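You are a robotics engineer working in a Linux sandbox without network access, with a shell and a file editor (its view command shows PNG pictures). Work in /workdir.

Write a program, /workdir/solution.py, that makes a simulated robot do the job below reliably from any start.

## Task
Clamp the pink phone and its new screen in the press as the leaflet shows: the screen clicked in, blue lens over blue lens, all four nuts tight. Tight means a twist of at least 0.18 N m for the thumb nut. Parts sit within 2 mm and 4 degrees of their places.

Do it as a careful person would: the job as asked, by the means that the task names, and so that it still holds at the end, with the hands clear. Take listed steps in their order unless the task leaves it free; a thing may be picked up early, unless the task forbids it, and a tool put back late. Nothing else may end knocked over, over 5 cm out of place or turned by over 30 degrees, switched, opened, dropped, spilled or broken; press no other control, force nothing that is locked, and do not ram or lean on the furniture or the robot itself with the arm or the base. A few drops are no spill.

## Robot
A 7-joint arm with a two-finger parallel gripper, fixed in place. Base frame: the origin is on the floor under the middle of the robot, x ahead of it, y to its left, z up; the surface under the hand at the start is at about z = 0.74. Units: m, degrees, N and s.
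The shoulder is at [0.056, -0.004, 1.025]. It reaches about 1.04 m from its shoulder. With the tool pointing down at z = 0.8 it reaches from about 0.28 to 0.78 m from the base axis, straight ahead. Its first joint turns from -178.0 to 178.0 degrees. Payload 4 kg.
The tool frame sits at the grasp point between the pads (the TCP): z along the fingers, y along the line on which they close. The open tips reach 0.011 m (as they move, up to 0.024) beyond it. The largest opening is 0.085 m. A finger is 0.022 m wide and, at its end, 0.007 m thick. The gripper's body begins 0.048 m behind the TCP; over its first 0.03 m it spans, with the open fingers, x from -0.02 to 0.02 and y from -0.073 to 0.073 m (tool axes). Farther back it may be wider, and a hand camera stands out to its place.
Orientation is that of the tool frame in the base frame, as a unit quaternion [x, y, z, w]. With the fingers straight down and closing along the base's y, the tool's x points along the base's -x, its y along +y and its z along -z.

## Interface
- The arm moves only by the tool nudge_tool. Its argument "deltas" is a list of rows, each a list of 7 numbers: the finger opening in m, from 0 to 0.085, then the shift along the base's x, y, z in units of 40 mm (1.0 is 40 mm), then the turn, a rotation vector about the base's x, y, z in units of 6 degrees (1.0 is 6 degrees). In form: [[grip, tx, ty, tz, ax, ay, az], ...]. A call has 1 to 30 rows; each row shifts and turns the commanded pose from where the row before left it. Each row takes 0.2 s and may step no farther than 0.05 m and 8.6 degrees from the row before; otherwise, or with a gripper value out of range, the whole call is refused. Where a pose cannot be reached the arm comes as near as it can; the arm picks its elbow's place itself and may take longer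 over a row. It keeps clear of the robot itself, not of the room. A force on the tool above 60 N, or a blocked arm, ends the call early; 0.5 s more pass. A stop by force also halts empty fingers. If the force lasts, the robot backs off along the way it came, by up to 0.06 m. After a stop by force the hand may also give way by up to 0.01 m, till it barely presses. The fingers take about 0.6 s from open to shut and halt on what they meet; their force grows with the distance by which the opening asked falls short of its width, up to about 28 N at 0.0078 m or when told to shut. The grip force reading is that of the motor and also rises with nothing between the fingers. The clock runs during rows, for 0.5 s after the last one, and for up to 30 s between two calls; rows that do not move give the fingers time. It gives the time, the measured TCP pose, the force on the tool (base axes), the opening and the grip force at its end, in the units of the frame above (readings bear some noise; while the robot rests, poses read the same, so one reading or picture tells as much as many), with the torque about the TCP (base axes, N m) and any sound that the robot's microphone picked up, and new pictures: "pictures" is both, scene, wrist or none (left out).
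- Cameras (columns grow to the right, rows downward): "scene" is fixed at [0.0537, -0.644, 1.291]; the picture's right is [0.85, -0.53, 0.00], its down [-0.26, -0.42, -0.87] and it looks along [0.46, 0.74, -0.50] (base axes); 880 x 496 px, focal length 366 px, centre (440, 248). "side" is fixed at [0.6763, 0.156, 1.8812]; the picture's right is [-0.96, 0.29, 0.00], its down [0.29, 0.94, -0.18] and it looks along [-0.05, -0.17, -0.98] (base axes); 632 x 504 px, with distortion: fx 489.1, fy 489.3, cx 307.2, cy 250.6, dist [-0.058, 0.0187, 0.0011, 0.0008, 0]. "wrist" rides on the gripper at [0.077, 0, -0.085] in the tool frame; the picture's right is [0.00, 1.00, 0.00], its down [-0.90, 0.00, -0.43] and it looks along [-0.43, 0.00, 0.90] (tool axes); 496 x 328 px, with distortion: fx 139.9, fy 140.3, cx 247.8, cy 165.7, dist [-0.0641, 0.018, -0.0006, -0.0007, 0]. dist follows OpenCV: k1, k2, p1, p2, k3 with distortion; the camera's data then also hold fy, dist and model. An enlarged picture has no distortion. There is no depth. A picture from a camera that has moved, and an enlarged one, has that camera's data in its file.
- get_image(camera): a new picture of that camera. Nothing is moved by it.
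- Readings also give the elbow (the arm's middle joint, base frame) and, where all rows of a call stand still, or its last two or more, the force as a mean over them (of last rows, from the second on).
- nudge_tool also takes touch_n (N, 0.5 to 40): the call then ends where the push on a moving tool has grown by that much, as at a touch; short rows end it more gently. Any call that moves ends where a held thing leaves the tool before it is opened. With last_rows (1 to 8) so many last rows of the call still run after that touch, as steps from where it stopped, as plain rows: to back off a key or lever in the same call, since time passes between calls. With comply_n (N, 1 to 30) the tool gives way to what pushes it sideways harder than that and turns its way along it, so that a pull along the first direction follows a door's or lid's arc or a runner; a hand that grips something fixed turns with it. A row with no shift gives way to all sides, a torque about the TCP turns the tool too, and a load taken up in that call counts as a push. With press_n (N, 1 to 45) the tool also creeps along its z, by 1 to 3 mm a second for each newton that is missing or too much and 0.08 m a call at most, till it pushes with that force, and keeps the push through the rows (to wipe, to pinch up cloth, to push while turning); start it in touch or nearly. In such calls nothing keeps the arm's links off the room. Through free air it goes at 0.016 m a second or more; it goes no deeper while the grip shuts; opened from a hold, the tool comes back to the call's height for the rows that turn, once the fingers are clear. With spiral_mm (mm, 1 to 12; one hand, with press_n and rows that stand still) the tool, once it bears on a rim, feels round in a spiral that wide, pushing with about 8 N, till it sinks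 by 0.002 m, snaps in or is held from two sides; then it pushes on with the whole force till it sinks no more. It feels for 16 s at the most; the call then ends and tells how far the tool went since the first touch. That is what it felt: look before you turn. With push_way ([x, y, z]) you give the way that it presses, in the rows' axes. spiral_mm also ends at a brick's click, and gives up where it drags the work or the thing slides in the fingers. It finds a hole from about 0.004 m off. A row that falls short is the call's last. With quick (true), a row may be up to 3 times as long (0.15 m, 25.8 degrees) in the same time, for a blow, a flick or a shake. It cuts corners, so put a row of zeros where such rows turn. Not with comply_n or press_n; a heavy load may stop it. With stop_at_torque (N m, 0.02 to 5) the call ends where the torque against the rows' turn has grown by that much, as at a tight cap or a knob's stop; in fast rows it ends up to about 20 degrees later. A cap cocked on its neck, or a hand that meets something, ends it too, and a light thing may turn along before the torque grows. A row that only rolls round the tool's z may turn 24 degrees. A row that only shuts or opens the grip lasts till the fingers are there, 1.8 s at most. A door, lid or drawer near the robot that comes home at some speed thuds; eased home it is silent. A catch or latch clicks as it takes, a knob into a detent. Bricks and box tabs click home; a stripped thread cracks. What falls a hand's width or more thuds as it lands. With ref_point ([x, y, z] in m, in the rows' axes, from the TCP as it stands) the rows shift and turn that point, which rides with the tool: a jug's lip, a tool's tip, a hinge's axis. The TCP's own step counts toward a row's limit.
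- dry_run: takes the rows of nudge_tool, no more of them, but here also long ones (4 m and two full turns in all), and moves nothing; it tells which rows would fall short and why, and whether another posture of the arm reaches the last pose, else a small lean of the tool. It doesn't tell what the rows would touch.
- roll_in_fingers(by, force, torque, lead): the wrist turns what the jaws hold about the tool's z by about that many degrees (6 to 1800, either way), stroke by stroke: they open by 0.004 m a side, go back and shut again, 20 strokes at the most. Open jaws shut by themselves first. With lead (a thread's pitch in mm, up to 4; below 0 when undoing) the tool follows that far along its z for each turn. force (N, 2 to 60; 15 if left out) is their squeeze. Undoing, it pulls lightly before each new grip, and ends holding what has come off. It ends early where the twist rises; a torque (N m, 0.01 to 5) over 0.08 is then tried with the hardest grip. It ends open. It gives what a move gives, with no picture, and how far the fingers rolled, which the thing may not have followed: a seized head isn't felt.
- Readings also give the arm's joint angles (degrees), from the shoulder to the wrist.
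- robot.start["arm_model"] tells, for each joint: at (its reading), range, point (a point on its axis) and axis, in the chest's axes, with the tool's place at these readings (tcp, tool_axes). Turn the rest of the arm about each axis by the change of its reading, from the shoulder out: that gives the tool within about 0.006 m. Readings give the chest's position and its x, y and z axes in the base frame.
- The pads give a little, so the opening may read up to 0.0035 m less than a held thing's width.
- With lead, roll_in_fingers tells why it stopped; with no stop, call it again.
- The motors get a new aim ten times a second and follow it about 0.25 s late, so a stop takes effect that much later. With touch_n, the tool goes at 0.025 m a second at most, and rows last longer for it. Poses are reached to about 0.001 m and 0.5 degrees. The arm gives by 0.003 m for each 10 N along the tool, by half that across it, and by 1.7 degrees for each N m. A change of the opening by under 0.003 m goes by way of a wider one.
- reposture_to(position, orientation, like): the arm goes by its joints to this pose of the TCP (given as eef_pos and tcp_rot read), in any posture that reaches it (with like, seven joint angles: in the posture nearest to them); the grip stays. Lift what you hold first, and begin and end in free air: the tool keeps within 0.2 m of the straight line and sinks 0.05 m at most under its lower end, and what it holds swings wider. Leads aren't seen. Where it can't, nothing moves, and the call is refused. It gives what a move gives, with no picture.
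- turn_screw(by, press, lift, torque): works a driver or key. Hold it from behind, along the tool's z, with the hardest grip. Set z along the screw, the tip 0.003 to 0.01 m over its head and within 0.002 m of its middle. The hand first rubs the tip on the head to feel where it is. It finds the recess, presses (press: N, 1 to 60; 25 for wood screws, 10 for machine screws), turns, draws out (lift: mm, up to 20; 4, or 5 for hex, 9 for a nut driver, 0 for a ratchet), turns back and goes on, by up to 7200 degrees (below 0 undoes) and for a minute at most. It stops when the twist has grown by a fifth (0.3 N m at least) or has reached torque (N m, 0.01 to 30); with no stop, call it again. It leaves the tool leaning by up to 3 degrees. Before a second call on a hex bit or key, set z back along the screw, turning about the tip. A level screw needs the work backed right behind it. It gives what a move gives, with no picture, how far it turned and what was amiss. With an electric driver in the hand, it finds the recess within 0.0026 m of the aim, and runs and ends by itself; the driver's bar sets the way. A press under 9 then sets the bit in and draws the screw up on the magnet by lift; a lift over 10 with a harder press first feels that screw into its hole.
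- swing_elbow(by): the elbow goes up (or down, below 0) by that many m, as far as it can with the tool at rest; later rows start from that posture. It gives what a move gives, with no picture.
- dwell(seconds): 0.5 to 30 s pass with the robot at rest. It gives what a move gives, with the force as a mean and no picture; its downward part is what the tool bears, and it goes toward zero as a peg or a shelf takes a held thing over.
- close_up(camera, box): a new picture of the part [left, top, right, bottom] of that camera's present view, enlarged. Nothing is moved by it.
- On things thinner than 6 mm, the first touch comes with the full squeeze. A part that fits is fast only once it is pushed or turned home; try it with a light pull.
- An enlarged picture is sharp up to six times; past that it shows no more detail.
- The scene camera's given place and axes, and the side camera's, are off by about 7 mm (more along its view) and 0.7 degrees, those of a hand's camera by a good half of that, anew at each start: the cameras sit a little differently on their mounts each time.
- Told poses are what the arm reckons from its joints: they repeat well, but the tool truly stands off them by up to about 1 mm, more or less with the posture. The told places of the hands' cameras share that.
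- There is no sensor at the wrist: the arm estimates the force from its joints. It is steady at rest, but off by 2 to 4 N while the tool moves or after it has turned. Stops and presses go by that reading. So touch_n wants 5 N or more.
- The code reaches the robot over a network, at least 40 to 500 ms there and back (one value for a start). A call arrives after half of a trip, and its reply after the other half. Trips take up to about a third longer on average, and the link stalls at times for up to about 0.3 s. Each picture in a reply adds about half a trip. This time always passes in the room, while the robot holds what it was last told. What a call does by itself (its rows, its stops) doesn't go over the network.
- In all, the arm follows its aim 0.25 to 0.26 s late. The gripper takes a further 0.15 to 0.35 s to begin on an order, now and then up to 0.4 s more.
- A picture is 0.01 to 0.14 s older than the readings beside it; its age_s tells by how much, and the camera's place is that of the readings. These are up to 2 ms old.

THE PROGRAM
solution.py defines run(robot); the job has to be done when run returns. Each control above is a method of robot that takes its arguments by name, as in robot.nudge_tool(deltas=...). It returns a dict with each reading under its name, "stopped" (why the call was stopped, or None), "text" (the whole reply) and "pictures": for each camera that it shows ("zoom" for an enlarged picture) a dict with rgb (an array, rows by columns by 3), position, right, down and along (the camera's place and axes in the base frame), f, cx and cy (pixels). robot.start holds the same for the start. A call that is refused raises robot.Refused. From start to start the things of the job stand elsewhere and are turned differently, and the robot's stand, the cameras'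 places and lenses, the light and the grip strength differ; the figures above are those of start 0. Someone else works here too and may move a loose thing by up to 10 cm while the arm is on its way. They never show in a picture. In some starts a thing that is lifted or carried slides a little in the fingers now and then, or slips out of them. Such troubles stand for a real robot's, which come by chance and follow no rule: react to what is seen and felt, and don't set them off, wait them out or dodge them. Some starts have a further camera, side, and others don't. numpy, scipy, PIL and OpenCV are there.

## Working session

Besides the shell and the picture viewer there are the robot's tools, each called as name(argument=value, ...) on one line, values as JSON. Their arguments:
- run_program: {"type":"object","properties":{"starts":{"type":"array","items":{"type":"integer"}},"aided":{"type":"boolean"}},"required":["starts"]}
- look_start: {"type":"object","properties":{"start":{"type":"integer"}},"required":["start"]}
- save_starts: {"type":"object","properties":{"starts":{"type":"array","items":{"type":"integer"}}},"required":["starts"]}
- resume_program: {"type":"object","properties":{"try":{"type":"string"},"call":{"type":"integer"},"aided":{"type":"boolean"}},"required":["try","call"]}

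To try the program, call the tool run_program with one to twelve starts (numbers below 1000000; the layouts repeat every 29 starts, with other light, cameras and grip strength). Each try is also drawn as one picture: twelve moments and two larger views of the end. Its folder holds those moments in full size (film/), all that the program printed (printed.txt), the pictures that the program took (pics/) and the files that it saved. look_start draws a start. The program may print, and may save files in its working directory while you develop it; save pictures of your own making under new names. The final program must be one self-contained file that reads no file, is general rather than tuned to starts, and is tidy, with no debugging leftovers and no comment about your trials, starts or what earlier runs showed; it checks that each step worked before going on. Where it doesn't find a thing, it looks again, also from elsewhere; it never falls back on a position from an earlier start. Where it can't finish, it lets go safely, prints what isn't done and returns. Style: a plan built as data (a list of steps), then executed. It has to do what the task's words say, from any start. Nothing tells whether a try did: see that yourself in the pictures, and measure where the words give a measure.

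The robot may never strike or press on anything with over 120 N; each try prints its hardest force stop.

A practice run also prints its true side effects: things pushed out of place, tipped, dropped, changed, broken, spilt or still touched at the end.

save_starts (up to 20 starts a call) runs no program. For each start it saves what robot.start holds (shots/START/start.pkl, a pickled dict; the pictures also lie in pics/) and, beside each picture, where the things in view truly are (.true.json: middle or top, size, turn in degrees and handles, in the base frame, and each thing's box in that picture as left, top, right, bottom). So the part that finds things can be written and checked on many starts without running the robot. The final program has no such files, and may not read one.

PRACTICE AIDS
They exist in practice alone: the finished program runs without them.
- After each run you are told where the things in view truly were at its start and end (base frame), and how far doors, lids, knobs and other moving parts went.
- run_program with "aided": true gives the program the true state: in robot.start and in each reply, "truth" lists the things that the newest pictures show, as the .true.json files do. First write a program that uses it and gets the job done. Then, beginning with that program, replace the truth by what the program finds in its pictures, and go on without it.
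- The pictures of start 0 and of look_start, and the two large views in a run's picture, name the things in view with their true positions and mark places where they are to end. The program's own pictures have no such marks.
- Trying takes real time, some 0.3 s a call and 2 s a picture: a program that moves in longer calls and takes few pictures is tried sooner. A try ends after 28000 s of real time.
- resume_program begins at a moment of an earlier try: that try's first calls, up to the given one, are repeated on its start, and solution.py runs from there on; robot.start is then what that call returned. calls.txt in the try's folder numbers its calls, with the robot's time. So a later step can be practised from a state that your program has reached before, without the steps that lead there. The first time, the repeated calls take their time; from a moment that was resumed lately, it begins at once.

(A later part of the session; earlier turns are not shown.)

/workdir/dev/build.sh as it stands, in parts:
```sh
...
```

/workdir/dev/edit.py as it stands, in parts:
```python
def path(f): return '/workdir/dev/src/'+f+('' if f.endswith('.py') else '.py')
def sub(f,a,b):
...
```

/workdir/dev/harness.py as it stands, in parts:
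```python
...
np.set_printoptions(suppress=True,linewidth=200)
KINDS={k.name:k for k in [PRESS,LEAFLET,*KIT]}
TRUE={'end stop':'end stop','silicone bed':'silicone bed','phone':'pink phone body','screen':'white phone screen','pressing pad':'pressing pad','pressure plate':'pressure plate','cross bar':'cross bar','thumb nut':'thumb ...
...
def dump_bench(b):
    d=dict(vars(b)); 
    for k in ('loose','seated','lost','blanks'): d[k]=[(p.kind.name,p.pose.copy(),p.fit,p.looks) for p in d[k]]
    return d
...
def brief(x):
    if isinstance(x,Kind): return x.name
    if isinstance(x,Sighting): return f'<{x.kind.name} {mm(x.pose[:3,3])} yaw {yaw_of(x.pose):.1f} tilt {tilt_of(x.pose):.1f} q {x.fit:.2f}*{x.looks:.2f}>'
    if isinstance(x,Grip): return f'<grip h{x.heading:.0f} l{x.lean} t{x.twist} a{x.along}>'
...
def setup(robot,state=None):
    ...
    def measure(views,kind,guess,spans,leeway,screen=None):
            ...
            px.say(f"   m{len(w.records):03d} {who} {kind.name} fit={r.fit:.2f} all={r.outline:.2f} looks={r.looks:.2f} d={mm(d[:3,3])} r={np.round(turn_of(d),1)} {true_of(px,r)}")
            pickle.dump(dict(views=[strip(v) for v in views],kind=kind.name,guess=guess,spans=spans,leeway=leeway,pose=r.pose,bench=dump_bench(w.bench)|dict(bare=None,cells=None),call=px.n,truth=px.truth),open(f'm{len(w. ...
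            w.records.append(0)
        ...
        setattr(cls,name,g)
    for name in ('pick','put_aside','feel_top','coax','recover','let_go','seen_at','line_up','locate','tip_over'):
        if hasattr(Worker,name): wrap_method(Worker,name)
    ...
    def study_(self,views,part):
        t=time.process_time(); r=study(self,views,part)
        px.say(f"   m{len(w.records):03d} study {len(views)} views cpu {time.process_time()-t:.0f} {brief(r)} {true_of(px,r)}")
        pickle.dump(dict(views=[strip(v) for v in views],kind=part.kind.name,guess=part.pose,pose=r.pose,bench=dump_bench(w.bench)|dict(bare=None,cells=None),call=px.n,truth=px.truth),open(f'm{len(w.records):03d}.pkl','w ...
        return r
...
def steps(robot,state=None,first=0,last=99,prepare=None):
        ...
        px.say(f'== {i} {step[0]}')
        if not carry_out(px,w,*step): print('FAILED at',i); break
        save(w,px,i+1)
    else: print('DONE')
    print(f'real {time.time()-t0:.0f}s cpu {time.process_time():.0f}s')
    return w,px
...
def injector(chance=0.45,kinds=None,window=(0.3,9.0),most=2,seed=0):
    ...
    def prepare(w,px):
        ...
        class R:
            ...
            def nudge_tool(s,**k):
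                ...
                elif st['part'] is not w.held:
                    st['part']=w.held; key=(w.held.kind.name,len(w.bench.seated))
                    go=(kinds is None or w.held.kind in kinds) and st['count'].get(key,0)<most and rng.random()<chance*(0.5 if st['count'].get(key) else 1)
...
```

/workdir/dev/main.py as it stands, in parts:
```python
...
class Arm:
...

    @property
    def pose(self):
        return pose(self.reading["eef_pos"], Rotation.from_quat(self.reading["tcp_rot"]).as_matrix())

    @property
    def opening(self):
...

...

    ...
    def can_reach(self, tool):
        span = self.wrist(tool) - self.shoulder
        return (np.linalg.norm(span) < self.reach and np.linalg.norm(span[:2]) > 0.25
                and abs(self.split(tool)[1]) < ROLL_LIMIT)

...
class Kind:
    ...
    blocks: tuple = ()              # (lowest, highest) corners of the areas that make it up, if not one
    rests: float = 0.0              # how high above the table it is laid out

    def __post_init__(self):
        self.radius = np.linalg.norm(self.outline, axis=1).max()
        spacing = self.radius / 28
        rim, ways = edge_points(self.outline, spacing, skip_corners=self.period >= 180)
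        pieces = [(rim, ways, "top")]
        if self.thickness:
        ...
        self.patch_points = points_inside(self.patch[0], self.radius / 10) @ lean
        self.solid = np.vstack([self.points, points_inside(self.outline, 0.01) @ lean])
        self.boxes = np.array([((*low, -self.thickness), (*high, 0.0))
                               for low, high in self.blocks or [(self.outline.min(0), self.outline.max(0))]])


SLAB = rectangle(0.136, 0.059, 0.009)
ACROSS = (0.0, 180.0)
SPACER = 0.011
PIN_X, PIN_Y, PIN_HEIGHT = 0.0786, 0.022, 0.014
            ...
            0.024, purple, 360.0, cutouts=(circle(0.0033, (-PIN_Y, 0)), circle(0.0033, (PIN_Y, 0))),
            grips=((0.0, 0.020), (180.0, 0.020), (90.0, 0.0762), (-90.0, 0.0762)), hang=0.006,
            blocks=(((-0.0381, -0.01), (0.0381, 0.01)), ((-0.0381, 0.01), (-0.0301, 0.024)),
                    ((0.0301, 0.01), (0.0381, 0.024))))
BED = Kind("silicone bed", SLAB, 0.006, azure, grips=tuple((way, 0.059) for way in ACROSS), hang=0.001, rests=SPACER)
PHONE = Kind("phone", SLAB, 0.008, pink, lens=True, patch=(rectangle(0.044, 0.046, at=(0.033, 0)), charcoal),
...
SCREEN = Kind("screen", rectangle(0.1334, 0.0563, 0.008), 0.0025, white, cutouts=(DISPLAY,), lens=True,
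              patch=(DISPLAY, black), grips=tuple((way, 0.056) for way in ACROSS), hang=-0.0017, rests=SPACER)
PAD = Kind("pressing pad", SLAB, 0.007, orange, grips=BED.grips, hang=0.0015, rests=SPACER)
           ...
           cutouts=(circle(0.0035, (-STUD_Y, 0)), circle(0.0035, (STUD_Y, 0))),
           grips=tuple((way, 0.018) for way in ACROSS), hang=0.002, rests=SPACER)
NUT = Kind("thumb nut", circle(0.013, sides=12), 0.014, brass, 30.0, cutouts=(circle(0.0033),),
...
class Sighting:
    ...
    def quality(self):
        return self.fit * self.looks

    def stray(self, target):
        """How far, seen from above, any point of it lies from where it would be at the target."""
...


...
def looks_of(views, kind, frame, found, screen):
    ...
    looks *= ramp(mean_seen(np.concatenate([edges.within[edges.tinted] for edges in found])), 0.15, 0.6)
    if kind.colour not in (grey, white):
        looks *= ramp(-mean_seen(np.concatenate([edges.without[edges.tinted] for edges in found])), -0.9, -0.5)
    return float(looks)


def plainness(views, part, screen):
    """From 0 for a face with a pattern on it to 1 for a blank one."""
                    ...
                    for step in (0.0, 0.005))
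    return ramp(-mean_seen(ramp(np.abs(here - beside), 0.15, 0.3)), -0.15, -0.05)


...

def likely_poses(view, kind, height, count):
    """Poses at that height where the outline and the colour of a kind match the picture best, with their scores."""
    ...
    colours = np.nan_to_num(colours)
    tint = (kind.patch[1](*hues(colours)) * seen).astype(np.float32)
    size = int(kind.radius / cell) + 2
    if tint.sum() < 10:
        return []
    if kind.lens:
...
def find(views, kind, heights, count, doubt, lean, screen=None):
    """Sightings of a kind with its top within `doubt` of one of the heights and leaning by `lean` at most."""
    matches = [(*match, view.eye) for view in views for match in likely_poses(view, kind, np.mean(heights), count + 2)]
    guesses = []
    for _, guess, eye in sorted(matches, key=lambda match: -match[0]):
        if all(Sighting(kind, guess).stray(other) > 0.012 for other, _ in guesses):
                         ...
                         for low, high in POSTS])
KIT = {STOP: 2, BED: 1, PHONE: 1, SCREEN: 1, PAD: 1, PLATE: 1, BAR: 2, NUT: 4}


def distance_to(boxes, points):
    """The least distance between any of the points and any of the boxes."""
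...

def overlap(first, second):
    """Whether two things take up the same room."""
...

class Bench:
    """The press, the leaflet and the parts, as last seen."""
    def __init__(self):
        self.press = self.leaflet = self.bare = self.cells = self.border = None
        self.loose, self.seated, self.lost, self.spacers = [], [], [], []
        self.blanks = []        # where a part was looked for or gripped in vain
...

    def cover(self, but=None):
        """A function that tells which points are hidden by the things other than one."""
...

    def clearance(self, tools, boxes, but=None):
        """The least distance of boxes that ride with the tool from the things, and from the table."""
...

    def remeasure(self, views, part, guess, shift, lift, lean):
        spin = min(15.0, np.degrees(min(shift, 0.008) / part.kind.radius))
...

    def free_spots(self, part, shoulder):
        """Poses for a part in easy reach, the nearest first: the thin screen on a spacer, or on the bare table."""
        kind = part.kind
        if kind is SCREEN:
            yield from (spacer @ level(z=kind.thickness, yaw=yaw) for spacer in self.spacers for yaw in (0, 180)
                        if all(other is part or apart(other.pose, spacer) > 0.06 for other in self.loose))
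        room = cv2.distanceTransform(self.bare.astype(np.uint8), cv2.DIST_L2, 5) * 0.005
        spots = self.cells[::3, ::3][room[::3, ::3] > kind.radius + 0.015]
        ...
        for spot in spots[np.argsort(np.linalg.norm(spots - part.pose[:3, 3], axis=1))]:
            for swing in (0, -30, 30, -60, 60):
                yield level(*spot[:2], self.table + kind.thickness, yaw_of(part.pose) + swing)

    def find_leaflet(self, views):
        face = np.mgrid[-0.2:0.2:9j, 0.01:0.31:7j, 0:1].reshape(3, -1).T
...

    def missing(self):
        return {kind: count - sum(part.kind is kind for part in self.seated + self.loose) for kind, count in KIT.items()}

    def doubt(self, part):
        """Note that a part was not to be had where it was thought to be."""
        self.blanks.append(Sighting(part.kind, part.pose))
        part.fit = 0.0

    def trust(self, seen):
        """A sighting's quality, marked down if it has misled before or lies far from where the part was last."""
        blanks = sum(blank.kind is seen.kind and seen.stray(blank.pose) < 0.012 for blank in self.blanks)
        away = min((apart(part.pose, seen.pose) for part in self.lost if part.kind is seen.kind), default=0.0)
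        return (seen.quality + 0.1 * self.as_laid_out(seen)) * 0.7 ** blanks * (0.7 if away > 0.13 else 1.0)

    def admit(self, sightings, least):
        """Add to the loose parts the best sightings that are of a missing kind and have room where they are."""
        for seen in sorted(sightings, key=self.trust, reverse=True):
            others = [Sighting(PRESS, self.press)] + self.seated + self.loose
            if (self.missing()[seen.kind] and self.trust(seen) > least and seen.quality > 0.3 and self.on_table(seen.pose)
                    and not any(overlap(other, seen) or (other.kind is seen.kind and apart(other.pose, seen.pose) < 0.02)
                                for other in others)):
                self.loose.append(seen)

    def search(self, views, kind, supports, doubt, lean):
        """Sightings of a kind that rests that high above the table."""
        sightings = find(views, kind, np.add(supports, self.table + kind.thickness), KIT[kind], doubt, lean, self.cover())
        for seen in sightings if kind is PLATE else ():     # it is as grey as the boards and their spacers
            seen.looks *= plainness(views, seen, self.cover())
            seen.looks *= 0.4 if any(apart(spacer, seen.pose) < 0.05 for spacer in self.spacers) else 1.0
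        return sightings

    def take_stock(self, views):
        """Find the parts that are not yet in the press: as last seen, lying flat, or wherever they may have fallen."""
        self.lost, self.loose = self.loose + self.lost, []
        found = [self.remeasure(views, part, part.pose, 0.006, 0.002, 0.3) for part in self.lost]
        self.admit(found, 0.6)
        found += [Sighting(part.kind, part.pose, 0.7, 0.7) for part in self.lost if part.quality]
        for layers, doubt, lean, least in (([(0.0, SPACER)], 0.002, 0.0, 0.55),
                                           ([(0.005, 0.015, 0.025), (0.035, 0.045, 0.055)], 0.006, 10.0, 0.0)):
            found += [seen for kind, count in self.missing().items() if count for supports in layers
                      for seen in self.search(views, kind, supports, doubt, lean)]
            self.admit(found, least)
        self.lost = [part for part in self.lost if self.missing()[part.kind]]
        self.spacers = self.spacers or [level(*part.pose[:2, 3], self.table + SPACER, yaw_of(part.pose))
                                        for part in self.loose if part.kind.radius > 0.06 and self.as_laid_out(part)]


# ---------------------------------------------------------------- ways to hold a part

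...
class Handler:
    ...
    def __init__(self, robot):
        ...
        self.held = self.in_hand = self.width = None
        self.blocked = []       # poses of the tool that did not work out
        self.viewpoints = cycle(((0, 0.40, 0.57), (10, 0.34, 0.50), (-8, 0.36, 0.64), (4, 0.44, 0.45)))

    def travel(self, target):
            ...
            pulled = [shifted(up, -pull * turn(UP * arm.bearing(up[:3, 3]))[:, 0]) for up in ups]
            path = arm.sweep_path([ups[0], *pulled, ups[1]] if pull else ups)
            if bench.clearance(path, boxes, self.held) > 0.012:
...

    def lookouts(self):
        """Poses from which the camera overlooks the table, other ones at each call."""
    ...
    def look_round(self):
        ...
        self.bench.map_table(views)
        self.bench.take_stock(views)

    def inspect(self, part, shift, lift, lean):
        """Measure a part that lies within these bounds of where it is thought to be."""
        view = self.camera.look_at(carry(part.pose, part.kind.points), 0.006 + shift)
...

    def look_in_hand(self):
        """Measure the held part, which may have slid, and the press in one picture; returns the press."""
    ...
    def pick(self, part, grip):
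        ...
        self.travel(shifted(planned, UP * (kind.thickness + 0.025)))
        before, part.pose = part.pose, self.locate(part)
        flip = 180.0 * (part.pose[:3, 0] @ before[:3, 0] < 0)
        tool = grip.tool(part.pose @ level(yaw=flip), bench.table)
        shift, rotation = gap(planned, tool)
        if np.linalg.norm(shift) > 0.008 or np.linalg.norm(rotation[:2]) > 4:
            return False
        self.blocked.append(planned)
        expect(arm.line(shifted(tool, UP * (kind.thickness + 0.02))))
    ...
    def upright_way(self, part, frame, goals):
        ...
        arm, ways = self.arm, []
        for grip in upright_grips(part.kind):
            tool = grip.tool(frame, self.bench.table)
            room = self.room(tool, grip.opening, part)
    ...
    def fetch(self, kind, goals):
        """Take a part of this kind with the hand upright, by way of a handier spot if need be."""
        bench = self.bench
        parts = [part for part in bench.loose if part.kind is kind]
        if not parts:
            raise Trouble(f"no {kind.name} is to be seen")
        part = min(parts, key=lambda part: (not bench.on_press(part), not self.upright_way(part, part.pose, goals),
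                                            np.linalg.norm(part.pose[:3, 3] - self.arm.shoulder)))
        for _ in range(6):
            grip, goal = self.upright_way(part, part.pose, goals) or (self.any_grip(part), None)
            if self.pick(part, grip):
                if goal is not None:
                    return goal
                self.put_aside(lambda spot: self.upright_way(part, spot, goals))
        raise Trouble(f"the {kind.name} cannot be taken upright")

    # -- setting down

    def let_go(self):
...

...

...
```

View /tmp/a.png

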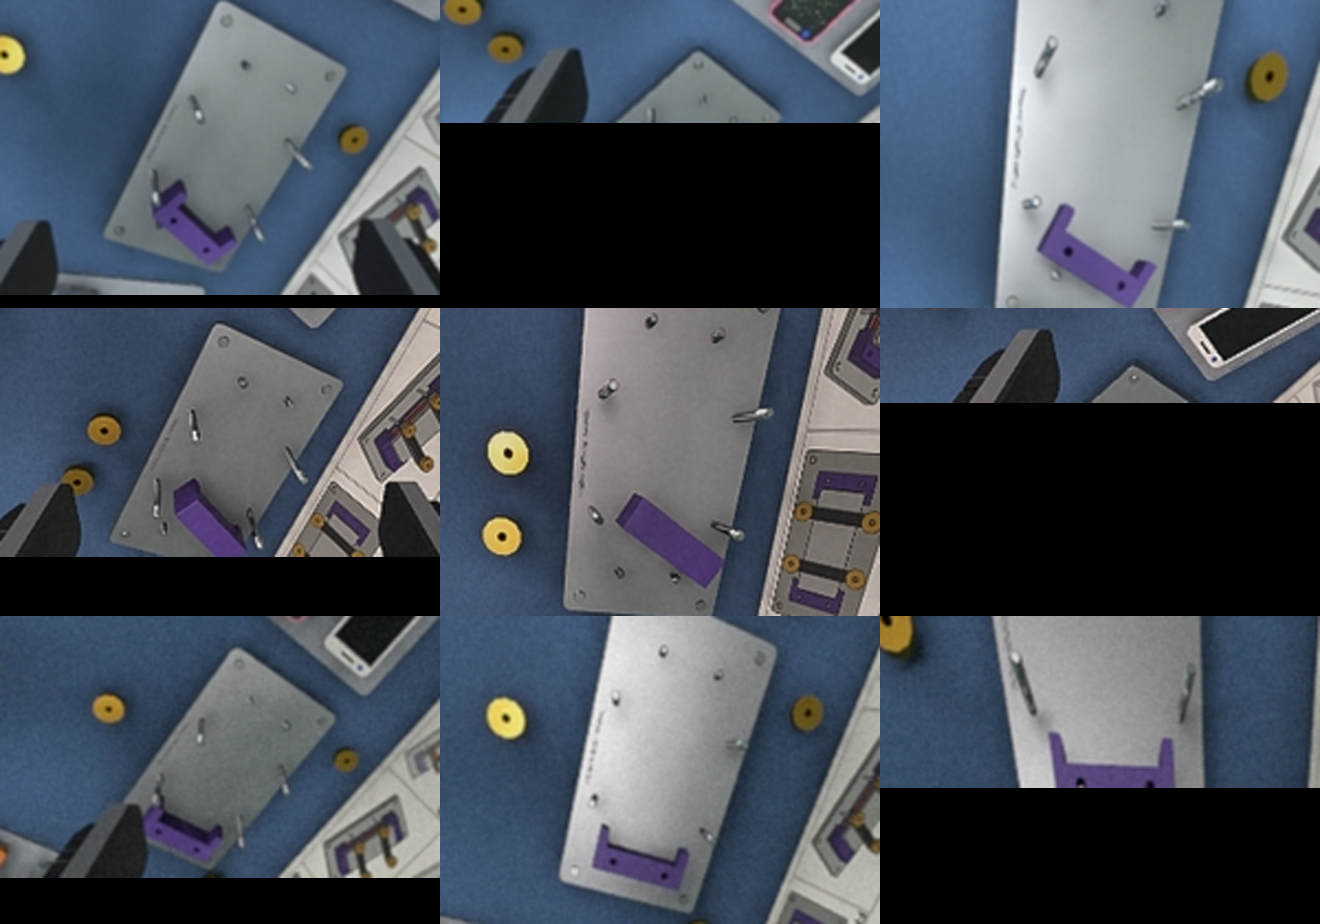

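```bash
cd /workdir/dev; cp -r src src_v3; cat > /tmp/e1.py <<'EOF'
import sys; sys.path.insert(0,'/workdir/dev')
from edit import *
# ---- kinds
sub('40_kinds','''    rests: float = 0.0              # how high above the table it is laid out

    def __post_init__(self):
''','''    rests: float = 0.0              # how high above the table it is laid out
    dip: float = 0.0                # how much lower its top is between its ends
    upright: object = None          # the kind that this one is, fallen on its side

    def __post_init__(self):
        self.upright = self.upright or self
''')
sub('40_kinds','''        pieces = [(rim, ways, "top")]''','''        pieces = [(rim - UP * self.dip * (np.abs(rim[:, :1]) < 0.8 * self.radius), ways, "top")]''')
swap('40_kinds','SLAB = rectangle','SPACER =','''def across(width):
    return (0.0, width), (180.0, width)


SLAB = rectangle(0.136, 0.059, 0.009)
''')
sub('40_kinds','grips=((0.0, 0.020), (180.0, 0.020), (90.0, 0.0762), (-90.0, 0.0762))','grips=(*across(0.020), (90.0, 0.0762), (-90.0, 0.0762))')
sub('40_kinds','grips=tuple((way, 0.059) for way in ACROSS)','grips=across(0.059)')
sub('40_kinds','grips=tuple((way, 0.056) for way in ACROSS)','grips=across(0.056)')
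sub('40_kinds','grips=tuple((way, 0.018) for way in ACROSS)','grips=across(0.018)')
s=open(path('40_kinds')).read()
s+='''ON_SIDE = (Kind("end stop", rectangle(0.0762, 0.024), 0.034, purple, grips=across(0.024), hang=0.022, upright=STOP),
           Kind("end stop", rectangle(0.0762, 0.024), 0.034, purple, grips=across(0.024), hang=0.009, upright=STOP,
                dip=0.014),
           Kind("cross bar", rectangle(0.1136, 0.010), 0.0177, black, grips=across(0.010), hang=0.008, upright=BAR),
           Kind("thumb nut", rectangle(0.020, 0.014), 0.022, brass, grips=across(0.014), hang=0.012, upright=NUT))


def attitudes(kind):
    """The ways in which a part of this kind may lie."""
    return [kind.upright, *(other for other in ON_SIDE if other.upright is kind.upright)]
'''
open(path('40_kinds'),'w').write(s)

# ---- fit
sub('50_fit','def likely_poses(view, kind, height, count):','def likely_poses(view, kind, height, count, screen):')
sub('50_fit','''    tint = (kind.patch[1](*hues(colours)) * seen).astype(np.float32)
''','''    tint = (kind.patch[1](*hues(colours)) * seen).astype(np.float32)
    if screen:
        tint[tint > 0] *= ~screen(view, points[tint > 0])
''')
sub('50_fit','''    matches = [(*match, view.eye) for view in views for match in likely_poses(view, kind, np.mean(heights), count + 2)]
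''','''    matches = [(*match, view.eye) for view in views
               for match in likely_poses(view, kind, np.mean(heights), count + 2, screen)]
''')

# ---- bench
swap('60_bench','def overlap(','class Bench','')
sub('60_bench','self.loose, self.seated, self.lost, self.spacers = [], [], [], []','self.loose, self.seated, self.lost = [], [], []')
swap('60_bench','    def cover(','    def clearance','''    def cover(self, but=None, kind=None):
        """A function that tells which points are hidden by the things other than one, or are seen
        against a known part of the given kind."""
        parts = [part for part in self.loose + self.seated if part is not but]
        things = [(self.press, POSTS)] + [(part.pose, part.kind.boxes - ((0, 0, 0), (0, 0, 0.0005))) for part in parts]
        if self.leaflet is not None:
            things.append((self.leaflet @ pose(rotation=turn((LEAFLET.slope, 0, 0))), grown(LEAFLET.boxes, 0.004)))
        alike = [(part.pose, grown(part.kind.boxes, 0.002)) for part in parts if kind and part.kind in attitudes(kind)]

        def hidden(view, points):
            return np.any([view.hidden_by(*thing, points) for thing in things]
                          + [view.hidden_by(*thing, 2 * points - view.eye) for thing in alike], 0)
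        return hidden

''')
sub('60_bench','''class Bench:''','''def grown(boxes, margin):
    return boxes + np.array([[-margin], [margin]])


class Bench:''')
swap('60_bench','    def remeasure(','    def free_spots','''    def overlap(self, known, seen):
        """Whether a sighting takes up the room of a known thing, or lies under one that has never been moved."""
        points = carry(inverse(known.pose) @ seen.pose, seen.kind.face)
        lows, highs = grown(known.kind.boxes, -0.002).transpose(1, 0, 2)[:, :, None]
        lows[..., 2] -= 0.03 if self.as_laid_out(known) else 0.01
        return ((points > lows) & (points < highs + UP * 0.005)).all(2).any(0).mean() > 0.12

    def remeasure(self, views, part, shift, lift, lean, guess=None):
        """Measure a part that lies within these bounds of where it is thought, or guessed, to be."""
        kind, frame = (guess or part).kind, (guess or part).pose
        spin = min(15.0, np.degrees(min(shift, 0.008) / kind.radius))
        return measure(views, kind, frame, (shift, shift, lift, lean, lean, spin),
                       (0.02, 0.02, lift / 2, lean, lean, 20.0), self.cover(part, kind))

    def study(self, views, part):
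        """Measure a part that may lie anyhow near where it is thought to be."""
        foot = level(*part.pose[:2, 3], part.pose[2, 3] - part.kind.thickness, yaw_of(part.pose))
        flats = [Sighting(kind, foot @ level(z=rise + kind.thickness, yaw=yaw)) for kind in attitudes(part.kind)
                 for rise in (0.0, -SPACER, SPACER) for yaw in np.arange(0, kind.period, 180)]
        best = self.remeasure(views, part, 0.015, 0.008, 8.0)
        for tilt, lift, lean in [((0, 0, 0), 0.003, 0.3)] + [(tilt, 0.008, 12.0) for tilt in TILTS]:
            guesses = [Sighting(flat.kind, nudged(flat.pose, (0, 0, 0, *tilt))) for flat in flats
                       if flat.kind in KIT or not any(tilt)]
            best = max([self.remeasure(views, part, 0.015, lift, lean, guess) for guess in guesses] + [best],
                       key=lambda seen: seen.quality)
            best = max(best, self.remeasure(views, part, 0.003, 0.003, 4.0, best), key=lambda seen: seen.quality)
            if best.quality > 0.85:
                break
        return best

''')
swap('60_bench','    def free_spots(','        room = cv2','''    def free_spots(self, part, shoulder):
        """Poses for a part on the bare table in easy reach, the nearest first. One that is on its side
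        is rolled so far that it will settle flat."""
        kind = part.kind
''')
swap('60_bench','''            for swing in (0, -30''','    def find_leaflet','''            for swing, roll in product((0, -30, 30, -60, 60), (0,) if kind in KIT else (55, -55)):
                frame = nudged(level(*spot, yaw_of(part.pose) + swing), (0, 0, 0, roll, 0, 0))
                yield shifted(frame, UP * (self.table - carry(frame, kind.points)[:, 2].min()))

''')
swap('60_bench','    def missing(','    def doubt','''    def missing(self):
        """The kinds of which a part is neither in the press nor known to lie on the table."""
        known = [part.kind.upright for part in self.seated + self.loose]
        return [kind for kind, count in KIT.items() if known.count(kind) < count]

''')
swap('60_bench','    def trust(',None,'''    def trust(self, seen):
        """A sighting's quality, marked down if it has misled before or lies far from where the part was last."""
        blanks = sum(blank.kind is seen.kind and seen.stray(blank.pose) < 0.012 for blank in self.blanks)
        away = min((apart(part.pose, seen.pose) for part in self.lost if part.kind in attitudes(seen.kind)), default=0)
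        usual = seen.kind in KIT and self.as_laid_out(seen)
        return (seen.quality + 0.1 * usual) * 0.7 ** blanks * (0.7 if away > 0.13 else 1.0)

    def has_room(self, seen):
        others = [Sighting(PRESS, self.press)] + self.seated + self.loose
        return self.on_table(seen.pose) and seen.pose[2, 3] > self.table - 0.002 and not any(
            self.overlap(other, seen) or (other.kind in attitudes(seen.kind) and apart(other.pose, seen.pose) < 0.02)
            for other in others)

    def admit(self, sightings, least):
        """Add to the loose parts the best sightings that are of a missing kind and have room where they are."""
        for seen in sorted(sightings, key=self.trust, reverse=True):
            if seen.kind.upright in self.missing() and self.trust(seen) > least and self.has_room(seen):
                self.loose.append(seen)

    def search(self, views, kind, supports, doubt, lean):
        """Sightings of a kind that rests that high above the table."""
        heights = np.add(supports, self.table + kind.thickness)
        return find(views, kind, heights, KIT[kind.upright], doubt, lean, self.cover(kind=kind))

    def take_stock(self, views):
        """Find the parts that are not yet in the press: as last seen, lying flat, or wherever they may have fallen."""
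        self.lost, self.loose = self.loose + self.lost, []
        unmoved = [part for part in self.lost if part.quality]
        self.admit([self.remeasure(views, part, 0.006, 0.002, 0.3) for part in unmoved], 0.55)
        found = [seen for kind in self.missing() for seen in self.search(views, kind, (0.0, SPACER), 0.002, 0.0)]
        self.admit(found, 0.7)
        for kind in self.missing():
            leads = [seen for seen in found if seen.kind is kind]
            leads += [seen for attitude, supports in product(attitudes(kind), SUPPORTS)
                      for seen in self.search(views, attitude, supports, 0.006, 10.0)]
            leads = sorted(filter(self.has_room, leads), key=self.trust, reverse=True)
            for _ in range(3):
                if leads:
                    found.append(self.study(views, leads[0]))
                    leads = [lead for lead in leads if apart(lead.pose, leads[0].pose) > 0.015]
        self.admit(found + [Sighting(part.kind, part.pose, 0.6, 0.6) for part in unmoved], 0.25)
        self.lost = [part for part in self.lost if part.kind.upright in self.missing() and not part.quality]
''')
sub('60_bench','''BAR: 2, NUT: 4}
''','''BAR: 2, NUT: 4}
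SUPPORTS = (0.005, 0.015, 0.025), (0.035, 0.045, 0.055)     # how high above the table a fallen part may lie
TILTS = (0, 0, 0), (-18, 0, 0), (18, 0, 0), (0, -18, 0), (0, 18, 0), (-36, 0, 0), (36, 0, 0), (0, -36, 0), (0, 36, 0)
''')
sub('40_kinds','''        self.solid = np.vstack([self.points, points_inside(self.outline, 0.01) @ lean])
''','''        self.face = points_inside(self.outline, min(0.01, self.radius / 12)) @ lean
        self.solid = np.vstack([self.points, self.face])
''')
# plainness becomes part of looks
sub('50_fit','''    if kind.colour not in (grey, white):
''','''    if kind is PLATE:       # it is as grey as the boards and their spacers
        looks *= plainness(views, kind, frame, screen)
    if kind.colour not in (grey, white):
''')
swap('50_fit','def plainness(','    return ramp(-mean_seen(ramp','''def plainness(views, kind, frame, screen):
    """From 0 for a face with a pattern on it to 1 for a blank one."""
    points = kind.patch_points[kind.patch_points[:, :2].max(1) < 0.02]
    here, beside = (np.log(colours_at(views, carry(frame, points + (step, step, 0)), screen).mean(2) + 10)
                    for step in (0.0, 0.005))
''')
EOF
python3 /tmp/e1.py && sh build.sh; grep -n "remeasure\|missing\|spacers" src/7*.py harness.py
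```

```text
src/70_work.py:91:        return self.bench.remeasure([view], part, part.pose, shift, lift, lean)
src/70_work.py:98:        seen = bench.remeasure(views, part, part.pose, 0.015, 0.002, 0.3)
harness.py:96:        px.say(f'   stock{w.stocks-1} cpu {time.process_time()-t:.0f} missing',[k.name for k,c in self.missing().items() if c])
```

```bash
cd /workdir/dev; ls src src_v3; diff -q src src_v3; sed -n '/^class Bench/,$p' src/60_bench.py | grep -n "def "; tail -14 src/40_kinds.py; grep -n "remeasure\|missing\|spacers" src/7*.py harness.py
```

```text
src:
00_head.py
10_geom.py
20_arm.py
30_cam.py
40_kinds.py
50_fit.py
60_bench.py
65_grip.py
70_work.py
75_build.py
80_plan.py

src_v3:
00_head.py
10_geom.py
20_arm.py
30_cam.py
40_kinds.py
50_fit.py
60_bench.py
65_grip.py
70_work.py
75_build.py
80_plan.py
Files src/40_kinds.py and src_v3/40_kinds.py differ
Files src/50_fit.py and src_v3/50_fit.py differ
Files src/60_bench.py and src_v3/60_bench.py differ
4:    def __init__(self):
10:    def table(self):
13:    def cover(self, but=None, kind=None):
22:        def hidden(view, points):
27:    def clearance(self, tools, boxes, but=None):
40:    def map_table(self, views):
51:    def on_table(self, frame):
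54:    def on_press(self, part):
57:    def as_laid_out(self, part):
60:    def overlap(self, known, seen):
67:    def remeasure(self, views, part, shift, lift, lean, guess=None):
74:    def study(self, views, part):
90:    def free_spots(self, part, shoulder):
106:    def find_leaflet(self, views):
123:    def missing(self):
128:    def doubt(self, part):
133:    def trust(self, seen):
140:    def has_room(self, seen):
146:    def admit(self, sightings, least):
152:    def search(self, views, kind, supports, doubt, lean):
157:    def take_stock(self, views):
           grips=across(0.018), hang=0.002, rests=SPACER)
NUT = Kind("thumb nut", circle(0.013, sides=12), 0.014, brass, 30.0, cutouts=(circle(0.0033),),
           grips=tuple((way, 0.0251) for way in range(0, 360, 30)), hang=0.003)

ON_SIDE = (Kind("end stop", rectangle(0.0762, 0.024), 0.034, purple, grips=across(0.024), hang=0.022, upright=STOP),
           Kind("end stop", rectangle(0.0762, 0.024), 0.034, purple, grips=across(0.024), hang=0.009, upright=STOP,
                dip=0.014),
           Kind("cross bar", rectangle(0.1136, 0.010), 0.0177, black, grips=across(0.010), hang=0.008, upright=BAR),
           Kind("thumb nut", rectangle(0.020, 0.014), 0.022, brass, grips=across(0.014), hang=0.012, upright=NUT))


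def attitudes(kind):
    """The ways in which a part of this kind may lie."""
    return [kind.upright, *(other for other in ON_SIDE if other.upright is kind.upright)]
src/70_work.py:91:        return self.bench.remeasure([view], part, part.pose, shift, lift, lean)
src/70_work.py:98:        seen = bench.remeasure(views, part, part.pose, 0.015, 0.002, 0.3)
harness.py:96:        px.say(f'   stock{w.stocks-1} cpu {time.process_time()-t:.0f} missing',[k.name for k,c in self.missing().items() if c])
```

```bash
cd /workdir/dev; cat > /tmp/e2.py <<'EOF'
import sys; sys.path.insert(0,'/workdir/dev')
from edit import *
swap('60_bench','        lows, highs = grown','    def remeasure','''        under, over = 0.03 if self.as_laid_out(known) else 0.008, min(0.003, seen.kind.thickness - 0.004)
        boxes = known.kind.boxes[:, :, None] + np.array([[(0.002, 0.002, -under)], [(-0.002, -0.002, over)]])
        return ((points > boxes[:, 0]) & (points < boxes[:, 1])).all(2).any(0).mean() > 0.12

''')
sub('60_bench','self.on_table(seen.pose) and seen.pose[2, 3] > self.table - 0.002 and not any(','self.on_table(seen.pose) and seen.lowest > self.table - 0.006 and not any(')
sub('60_bench','''                frame = nudged(level(*spot, yaw_of(part.pose) + swing), (0, 0, 0, roll, 0, 0))
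                yield shifted(frame, UP * (self.table - carry(frame, kind.points)[:, 2].min()))
''','''                frame = nudged(level(*spot, yaw_of(part.pose) + swing), (0, 0, 0, roll, 0, 0))
                yield shifted(frame, UP * (self.table - Sighting(kind, frame).lowest))
''')
sub('50_fit','''    def stray(self, target):''','''    @property
    def lowest(self):
        return carry(self.pose, self.kind.points)[:, 2].min()

    def stray(self, target):''')
sub('20_arm','''        return (np.linalg.norm(span) < self.reach and np.linalg.norm(span[:2]) > 0.25
                and abs(self.split(tool)[1]) < ROLL_LIMIT)''','''        return (np.linalg.norm(span) < self.reach and np.linalg.norm(span[:2]) > 0.25
                and tool[:2, 2] @ span[:2] > -0.5 * np.linalg.norm(span[:2]) and abs(self.split(tool)[1]) < ROLL_LIMIT)''')
sub('70_work','''            path = arm.sweep_path([ups[0], *pulled, ups[1]] if pull else ups)''','''            path = arm.sweep_path([ups[0], *pulled, ups[1]] if pull else ups, 0.03 if self.held else 0.04)''')
swap('70_work','    def lookouts(self):','    def look_in_hand','''    def lookout(self, bearing, distance, height):
        """The pose of the tool from which the camera looks down on the table from there."""
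        facing = turn(UP * bearing)
        position = np.r_[self.arm.shoulder[:2], TABLE_HEIGHT + height] + distance * facing[:, 0]
        return self.camera.tool_for(position, facing @ turn((0, -10, 0)) @ turn(UP * 90) @ FINGERS_DOWN[:3, :3])

    def lookouts(self):
        """Poses that overlook the whole table, other ones at each call."""
        swing, height, distance = next(self.viewpoints)
        return [self.lookout(bearing, distance, height) for bearing in range(swing - 42, swing + 40, 20)]

    def survey(self, tools):
        views = []
        for tool in tools:
            self.arm.sweep(tool)
            self.arm.rest(1)
            views.append(self.camera.look_wide())
        return views

    def look_near(self, frame):
        """Pictures of the table about a place, from three sides."""
        spot = np.r_[frame[:2, 3], self.bench.table]
        distance = np.clip(np.linalg.norm((spot - self.arm.shoulder)[:2]), 0.42, 0.68)
        for swing, nearer in ((-7, 0.0), (0, 0.1), (7, 0.0)):
            tool = self.lookout(self.arm.bearing(spot) + swing, distance - nearer, 0.28)
            if self.room(tool, WIDEST) > 0.015:
                self.travel(tool)
                yield self.camera.look_at(spot[None], 0.12)

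    def look_round(self):
        """Look closely wherever a part was lost and over the whole table; again from elsewhere if one is missing."""
        bench, self.arm.grip = self.bench, WIDEST
        for _ in range(2):
            close = [view for part in bench.loose + bench.lost if not part.quality for view in self.look_near(part.pose)]
            tools = self.lookouts()
            self.travel(tools[0])
            wide = self.survey(tools)
            bench.map_table(wide)
            bench.take_stock(wide + close)
            if not bench.missing():
                break

    def inspect(self, part, shift, lift, lean):
        """Measure a part that lies within these bounds of where it is thought to be."""
        view = self.camera.look_at(carry(part.pose, part.kind.points), 0.006 + shift)
        return self.bench.remeasure([view], part, shift, lift, lean)

    def locate(self, part):
        """Measure the loose part under the hand; if it lies higher, lower or askew, from several sides."""
        arm, bench = self.arm, self.bench
        around, above = carry(part.pose, part.kind.points), shifted(arm.aim, UP * 0.04)
        views = [self.camera.look_at(around, 0.02)]
        seen = bench.remeasure(views, part, 0.015, 0.002, 0.3)
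        if seen.quality < 0.75 or not bench.as_laid_out(seen):
            expect(arm.line(above))
            for aside in ((-0.02, 0.06, 0), (-0.07, 0, 0), (-0.02, -0.06, 0)):
                tool = shifted(above, turn(UP * arm.bearing(above[:3, 3])) @ aside)
                if self.room(tool, arm.grip) > 0.006:
                    expect(arm.line(tool) or arm.rest(1))
                    views.append(self.camera.look_at(around, 0.025))
            expect(arm.line(above))
            seen = bench.study(views, part)
        if seen.quality < 0.45:
            bench.doubt(part)
            raise Trouble(f"the {part.kind.name} is not where it was seen")
        part.kind, part.pose = seen.kind, seen.pose

''')
swap('70_work','        before, part.pose = part.pose, self.locate(part)','        self.blocked.append(planned)','''        self.locate(part)
        tool = grip.tool(part.pose, bench.table)
        shift, rotation = gap(planned, tool)
        if part.kind is not kind or np.linalg.norm(shift) > 0.008 or (np.abs(rotation) > (4, 4, 25)).any():
            return False
''')
sub('70_work','''        for grip in upright_grips(part.kind):
            tool = grip.tool(frame''','''        for grip in upright_grips(part.kind) if part.kind in KIT else ():
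            tool = grip.tool(frame''')
sub('70_work','''        self.blocked = []
        raise Trouble(f"the {part.kind.name} cannot be reached")''','''        self.blocked = []
        self.bench.doubt(part)
        raise Trouble(f"the {part.kind.name} cannot be reached")''')
swap('70_work','''        bench = self.bench
        parts = [part for part in bench.loose if part.kind is kind]''','    def free_hand','''        bench = self.bench
        for _ in range(8):
            part = min((part for part in bench.loose if part.kind.upright is kind), default=None,
                       key=lambda part: (not bench.on_press(part), not self.upright_way(part, part.pose, goals),
                                         np.linalg.norm(part.pose[:3, 3] - self.arm.shoulder)))
            if not part:
                raise Trouble(f"no {kind.name} is to be seen")
            grip, goal = self.upright_way(part, part.pose, goals) or (self.any_grip(part), None)
            if not self.pick(part, grip):
                continue
            if goal is not None:
                return goal
            if part.kind is kind:
                self.put_aside(lambda spot: self.upright_way(part, spot, goals))
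            else:
                self.put_aside()
                self.look_round()
        raise Trouble(f"the {kind.name} cannot be taken upright")

    # -- setting down

    def let_go(self):
        arm = self.arm
        if self.held:
            self.held.pose, self.held = arm.pose @ self.in_hand, None
        arm.set_grip(arm.opening + 0.011)
        arm.line(arm.aim @ level(z=-0.035), 0.01)
        arm.aim = arm.pose

    def put_aside(self, suits=lambda spot: True):
        arm, part = self.arm, self.held
        for spot in self.bench.free_spots(part, arm.shoulder):
            tool = spot @ inverse(self.in_hand)
            if self.room(shifted(tool, UP * 0.006), self.width + 0.01, part) > 0.006 and suits(spot):
                break
        else:
            raise Trouble(f"there is no room to put the {part.kind.name} down")
        self.travel(shifted(tool, UP * 0.025))
        self.check_hold()
        if not arm.lower(tool[2, 3] - 0.012, 0.002) or arm.pose[2, 3] - tool[2, 3] > 0.013:
            self.blocked.append(shifted(tool, UP * 0.006))
            raise Trouble(f"the spot for the {part.kind.name} is not as it was seen")
        self.let_go()
        part.pose, part.fit = spot, float(part.kind in KIT)

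''')
sub('75_build','''        bench.take_stock(views)
''','''        bench.take_stock(views)
        if bench.missing():
            self.look_round()
''')
sub('75_build','over, enough = STUD_HEIGHT + 0.02 - bottom, short','over, enough = rim - bottom + 0.02, short')
s=open('/workdir/dev/harness.py').read()
s=s.replace("[k.name for k,c in self.missing().items() if c]","[k.name for k in self.missing()]")
s=s.replace("KINDS={k.name:k for k in [PRESS,LEAFLET,*KIT]}","def key(k): return k.name if k.upright is k else f'{k.name}#{ON_SIDE.index(k)}'\nKINDS={key(k):k for k in [PRESS,LEAFLET,*KIT,*ON_SIDE]}")
s=s.replace("[(p.kind.name,p.pose.copy()","[(key(p.kind),p.pose.copy()").replace("f'<{x.kind.name} {mm","f'<{key(x.kind)} {mm").replace("kind=kind.name,guess=guess","kind=key(kind),guess=guess").replace("kind=part.kind.name,guess=part.pose","kind=key(r.kind),was=key(part.kind),guess=part.pose")
s=s.replace("st['part']=w.held; key=(w.held.kind.name,len(w.bench.seated))","st['part']=w.held; key=(w.held.kind.name,len(w.bench.seated))")
s=s.replace("""        t=time.process_time(); r=study(self,views,part)
""","""        t=time.process_time(); r=study(self,views,part)
        if 'take_stock' in [x.name for x in traceback.extract_stack()]: return r
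""")
open('/workdir/dev/harness.py','w').write(s)
EOF
python3 /tmp/e2.py && sh build.sh
cat > t_re.py <<'EOF'
"""offline: redo every re-survey of the given runs and compare with the truth"""
import sys,glob,time,pickle
from harness import *
from multiprocessing import Pool
cv2.setNumThreads(1)
def one(f):
    d=pickle.load(open(f,'rb'))
    if not d['truth']: return None
    for v in d['views']: v.rgb=v.rgb.astype(np.float32)
    b=load_bench(d['bench']); b.blanks=[]; lostk=[p.kind.name for p in b.loose+b.lost if not p.quality]
    t0=time.process_time(); b.take_stock(d['views']); dt=time.process_time()-t0
    T=d['truth'] if isinstance(d['truth'],list) else d['truth']['things']; out=[]
    for p in b.loose:
        c=carry(p.pose,[0,p.kind.outline[:,1].max()/2+p.kind.outline[:,1].min()/2,-p.kind.thickness/2])
        ts=[t for t in T if t['name']==TRUE[p.kind.name]]
        if not ts: continue
        t=min(ts,key=lambda t:np.linalg.norm(t['centre']-c)); e=mm(c-t['centre'])
        tt=min(t['tilt'],180-t['tilt']); st=tilt_of(p.pose) if p.kind in KIT else 90-tilt_of(p.pose)
        bad=np.hypot(*e[:2])>5 or abs(e[2])>4 or abs(tt-st)>5
        if bad or p.kind not in KIT: out.append(f'{"BAD " if bad else ""}{key(p.kind)} e={e} tilt {st:.0f}/{t["tilt"]} q={p.fit:.2f}*{p.looks:.2f}')
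    if out or b.missing(): return f"{f.split('runs/')[1][:-4]} {dt:.0f}s miss {[k.name for k in b.missing()]} "+' | '.join(out)
    return f'ok {dt:.0f}'
if __name__=='__main__':
    jobs=[f for r in sys.argv[1:] for f in sorted(glob.glob(f'/workdir/runs/{r}.pkl'))]
    ok=[]
    with Pool(2) as P:
        for r in P.imap(one,jobs):
            if r and r.startswith('ok'): ok.append(int(r[3:]))
            elif r: print(r,flush=True)
    print('ok',len(ok),'cpu mean/max',np.mean(ok),max(ok))
EOF
timeout 560 python3 t_re.py '025_start34/stock[12]' '025_start35/stock[12]' '025_start36/stock[45]' '025_start32/stock[14]' '025_start33/stock[4-8]' '025_start39/stock[4-7]'
```

```text
025_start34/stock2 179s miss [] BAD end stop#0 e=[-1.1 -2.6 -4.7] tilt 86/0 q=0.94*1.00
025_start35/stock1 207s miss [] BAD pressure plate e=[ 0.8 -5.9 -0.4] tilt 0/0 q=0.98*1.00 | end stop#0 e=[0.3 0.1 0.4] tilt 90/90 q=0.91*1.00
025_start35/stock2 126s miss [] BAD pressure plate e=[-0.5 -5.7 -0.5] tilt 0/0 q=0.99*0.90 | end stop#0 e=[ 0.6  0.2 -0.3] tilt 90/90 q=0.97*1.00
025_start36/stock4 9s miss [] BAD end stop e=[-1.8  3.1 -5.4] tilt 0/0 q=0.99*1.00
025_start36/stock5 4s miss [] BAD end stop e=[ -0.6   9.2 -15.4] tilt 0/0 q=0.60*1.00
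025_start32/stock1 7s miss [] BAD end stop e=[  8.3   3.7 -22.2] tilt 0/15 q=0.64*1.00
025_start33/stock4 102s miss [] BAD end stop#0 e=[  6.3 -21.9  41.6] tilt 62/31 q=1.00*1.00
025_start33/stock5 12s miss [] BAD pressure plate e=[ 2.  -5.6 -1.4] tilt 0/0 q=0.93*1.00 | BAD end stop e=[ 3.6  7.3 -7. ] tilt 0/93 q=0.64*1.00
025_start33/stock6 220s miss ['end stop', 'silicone bed'] BAD pressure plate e=[ 4.4  0.5 13. ] tilt 4/0 q=0.89*1.00
025_start33/stock7 15s miss [] BAD end stop e=[ 3.6  7.1 -7.3] tilt 0/93 q=0.71*1.00
025_start33/stock8 75s miss [] BAD end stop#1 e=[ 2.4 -4.4  8.5] tilt 80/93 q=0.99*1.00
025_start39/stock4 82s miss [] cross bar#2 e=[ 0.1  0.8 -0.1] tilt 90/90 q=0.98*1.00
```

```bash
cd /workdir/dev; cat > /tmp/p.py <<'EOF'
import sys; sys.path.insert(0,'/workdir/dev')
import cProfile,pstats
from t_re import *
cProfile.run("print(one('/workdir/runs/025_start33/stock8.pkl'))",'/tmp/prof')
pstats.Stats('/tmp/prof').sort_stats('cumtime').print_stats(22)
EOF
python3 /tmp/p.py | cut -c1-150 | grep -v "^$" | head -34
```

```text
025_start33/stock8 84s miss [] BAD end stop#1 e=[ 2.4 -4.4  8.5] tilt 80/93 q=0.99*1.00
Wed Dec 23 08:17:47 2026    /tmp/prof
         5804433 function calls (5804428 primitive calls) in 46.097 seconds
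   Ordered by: cumulative time
   List reduced from 324 to 22 due to restriction <22>
   ncalls  tottime  percall  cumtime  percall filename:lineno(function)
        1    0.000    0.000   46.099   46.099 {built-in method builtins.exec}
        1    0.001    0.001   46.099   46.099 <string>:1(<module>)
        1    0.001    0.001   46.098   46.098 /workdir/dev/t_re.py:6(one)
        1    0.000    0.000   46.094   46.094 /workdir/dev/main.py:975(take_stock)
        8    0.000    0.000   40.333    5.042 /workdir/dev/main.py:970(search)
        8    0.032    0.004   40.332    5.041 /workdir/dev/main.py:750(find)
      203    0.088    0.000   34.506    0.170 /workdir/dev/main.py:609(measure)
      406    0.718    0.002   20.571    0.051 /workdir/dev/main.py:596(best_change)
     2660    0.060    0.000   19.303    0.007 {built-in method builtins.sum}
     6624    0.496    0.000   19.244    0.003 /workdir/dev/main.py:604(<genexpr>)
     4188   13.994    0.003   18.742    0.004 /workdir/dev/main.py:572(votes)
     1014    0.017    0.000   12.272    0.012 /workdir/dev/main.py:591(edges_in)
     5070    0.541    0.000   12.254    0.002 /workdir/dev/main.py:530(__init__)
       40    0.084    0.002   11.457    0.286 /workdir/dev/main.py:700(likely_poses)
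    94370    4.067    0.000   10.780    0.000 /workdir/dev/main.py:311(hidden_by)
     1477    7.994    0.005    7.994    0.005 {matchTemplate}
     6245    0.113    0.000    7.544    0.001 /workdir/dev/main.py:840(hidden)
   513543    7.270    0.000    7.270    0.000 {method 'reduce' of 'numpy.ufunc' objects}
       53    0.001    0.000    5.688    0.107 /workdir/dev/main.py:885(remeasure)
        3    0.000    0.000    4.489    1.496 /workdir/dev/main.py:892(study)
     6245    0.015    0.000    3.521    0.001 /workdir/dev/main.py:321(behind_hand)
   210032    0.073    0.000    2.486    0.000 {method 'min' of 'numpy.ndarray' objects}
```

```bash
cd /workdir/dev; cat > /tmp/e3.py <<'EOF'
import sys; sys.path.insert(0,'/workdir/dev')
from edit import *
swap('60_bench','        self.admit(found, 0.7)','        self.admit(found + [','''        self.admit(found, 0.55 if unmoved == self.lost else 0.9)
        for kind in (*KIT, *ON_SIDE):
            if kind.upright in self.missing():
                found += [seen for supports in SUPPORTS for seen in self.search(views, kind, supports, 0.006, 10.0)]
                leads = [seen for seen in found if seen.kind is kind and self.has_room(seen)]
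                found += [self.study(views, max(leads, key=self.trust))] if leads else []
                self.admit(found, 0.86)
''')
sub('60_bench','if best.quality > 0.85:','if best.fit * best.looks > 0.88:')
sub('50_fit','''        return self.fit * self.looks
''','''        """The plain shapes of parts on their sides are matched more easily, and count for less."""
        return self.fit * self.looks * (0.85 if self.kind in ON_SIDE else 1.0)
''')
EOF
python3 /tmp/e3.py && sh build.sh
export OMP_NUM_THREADS=1 OPENBLAS_NUM_THREADS=1
timeout 560 python3 t_re.py '025_start34/stock[12]' '025_start35/stock[12]' '025_start36/stock[45]' '025_start32/stock[14]' '025_start33/stock[4578]' '025_start39/stock[4-7]'
cat > /tmp/r.py <<'EOF'
import sys; sys.path.insert(0,'/workdir/dev')
from harness import *
for k in ON_SIDE:
    g=Grip(k,0.0,k.grips[0][1]); T=g.tool(level(z=k.thickness),0.0); ih=inverse(T)@level(z=k.thickness)
    f=nudged(level(),(0,0,0,55,0,0)); f=shifted(f,-UP*Sighting(k,f).lowest); tool=f@inverse(ih)
    b=hand_boxes(g.width+0.01); low=np.minimum(b[:,0]*tool[2,:3],b[:,1]*tool[2,:3]).sum(1)+tool[2,3]
    print(key(k),mm(tool[:3,3]),mm(low))
EOF
python3 /tmp/r.py
```

```text
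025_start35/stock1 57s miss [] BAD pressure plate e=[ 0.8 -5.9 -0.4] tilt 0/0 q=0.98*1.00 | end stop#0 e=[0.3 0.1 0.5] tilt 90/90 q=0.91*1.00
025_start35/stock2 52s miss [] BAD pressure plate e=[-0.5 -5.7 -0.5] tilt 0/0 q=0.99*0.90 | end stop#0 e=[ 0.5  0.2 -0.4] tilt 90/90 q=0.97*1.00
025_start36/stock4 5s miss [] BAD end stop e=[-1.8  3.1 -5.4] tilt 0/0 q=0.99*1.00
025_start36/stock5 1s miss [] BAD end stop e=[ -0.6   9.2 -15.4] tilt 0/0 q=0.60*1.00
025_start33/stock5 37s miss [] BAD pressure plate e=[ 2.  -5.6 -1.4] tilt 0/0 q=0.93*1.00 | end stop#1 e=[-0.3 -0.1  0.6] tilt 86/93 q=0.96*1.00
025_start33/stock7 56s miss [] BAD end stop e=[ 3.6  7.1 -7.3] tilt 0/93 q=0.71*1.00
025_start33/stock8 45s miss [] BAD end stop#1 e=[ 2.7 -4.9  9.9] tilt 82/93 q=1.00*1.00
025_start39/stock4 35s miss [] cross bar#2 e=[ 0.1  0.8 -0.1] tilt 90/90 q=0.98*1.00
025_start39/stock5 49s miss [] cross bar#2 e=[-1.3  0.5  1.1] tilt 90/90 q=0.84*1.00
025_start39/stock6 32s miss [] cross bar#2 e=[-0.4  0.9  0.1] tilt 90/90 q=0.89*1.00
025_start39/stock7 39s miss [] cross bar#2 e=[-0.8  0.6  0.9] tilt 90/90 q=1.00*1.00
ok 5 cpu mean/max 10.4 20
end stop#0 [ 0.  -9.6 36.1] [ 2.4 36.8  8.2 48.3  6.9 54.   9.5 34.8 34.8]
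end stop#1 [ 0.   1.  28.6] [-5.  29.4  0.7 40.8 -0.6 46.5  2.1 27.4 27.4]
cross bar#2 [  0.  -11.8  22.5] [-6.  17.  -0.2 28.4 -1.5 37.  -4.  21.3 21.3]
thumb nut#3 [  0.  -11.5  26.4] [-3.6 22.6  2.2 34.1  0.9 41.8 -0.1 25.2 25.2]
```

```bash
cd /workdir/dev; cat > /tmp/e4.py <<'EOF'
import sys; sys.path.insert(0,'/workdir/dev')
from edit import *
sub('60_bench','yield shifted(frame, UP * (self.table - Sighting(kind, frame).lowest))','yield shifted(frame, UP * (self.table + (0.02 if roll else 0.0) - Sighting(kind, frame).lowest))')
sub('70_work','self.room(shifted(tool, UP * 0.006), self.width + 0.01, part) > 0.006 and','self.room(tool, self.width + 0.01, part) > 0.003 and')
sub('70_work','arm.lower(tool[2, 3] - 0.012, 0.002)','arm.lower(tool[2, 3] - 0.025, 0.002)')
sub('70_work','self.blocked.append(shifted(tool, UP * 0.006))','self.blocked.append(tool)')
s=open('/workdir/dev/harness.py').read()
s=s.replace("('pick','put_aside','feel_top','coax','recover','let_go','seen_at','line_up','locate','tip_over')","('pick','put_aside','feel_top','coax','recover','let_go','seen_at','line_up','locate','twist','look_round')")
s=s.replace("""        if not carry_out(px,w,*step): print('FAILED at',i); break""","""        if not carry_out(px,w,*step): print('FAILED at',i); carry_out(px,w,'let go',Worker.recover); break""")
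s=s.replace("""    else: print('DONE')""","""    else: print('DONE')
    px.say('heard',w.arm.heard)""")
open('/workdir/dev/harness.py','w').write(s)
EOF
python3 /tmp/e4.py && sh build.sh
cat > /workdir/solution.py <<'EOF'
import sys
sys.path.insert(0,'/workdir/dev')
from harness import *
def run(robot):
    w,px=steps(robot,prepare=injector(0.35,kinds=(STOP,SCREEN,BAR),most=1))
    scene(w,px,r=45)
EOF
python3 -m pyflakes main.py 2>/dev/null | head
```

```text
(no output)
```

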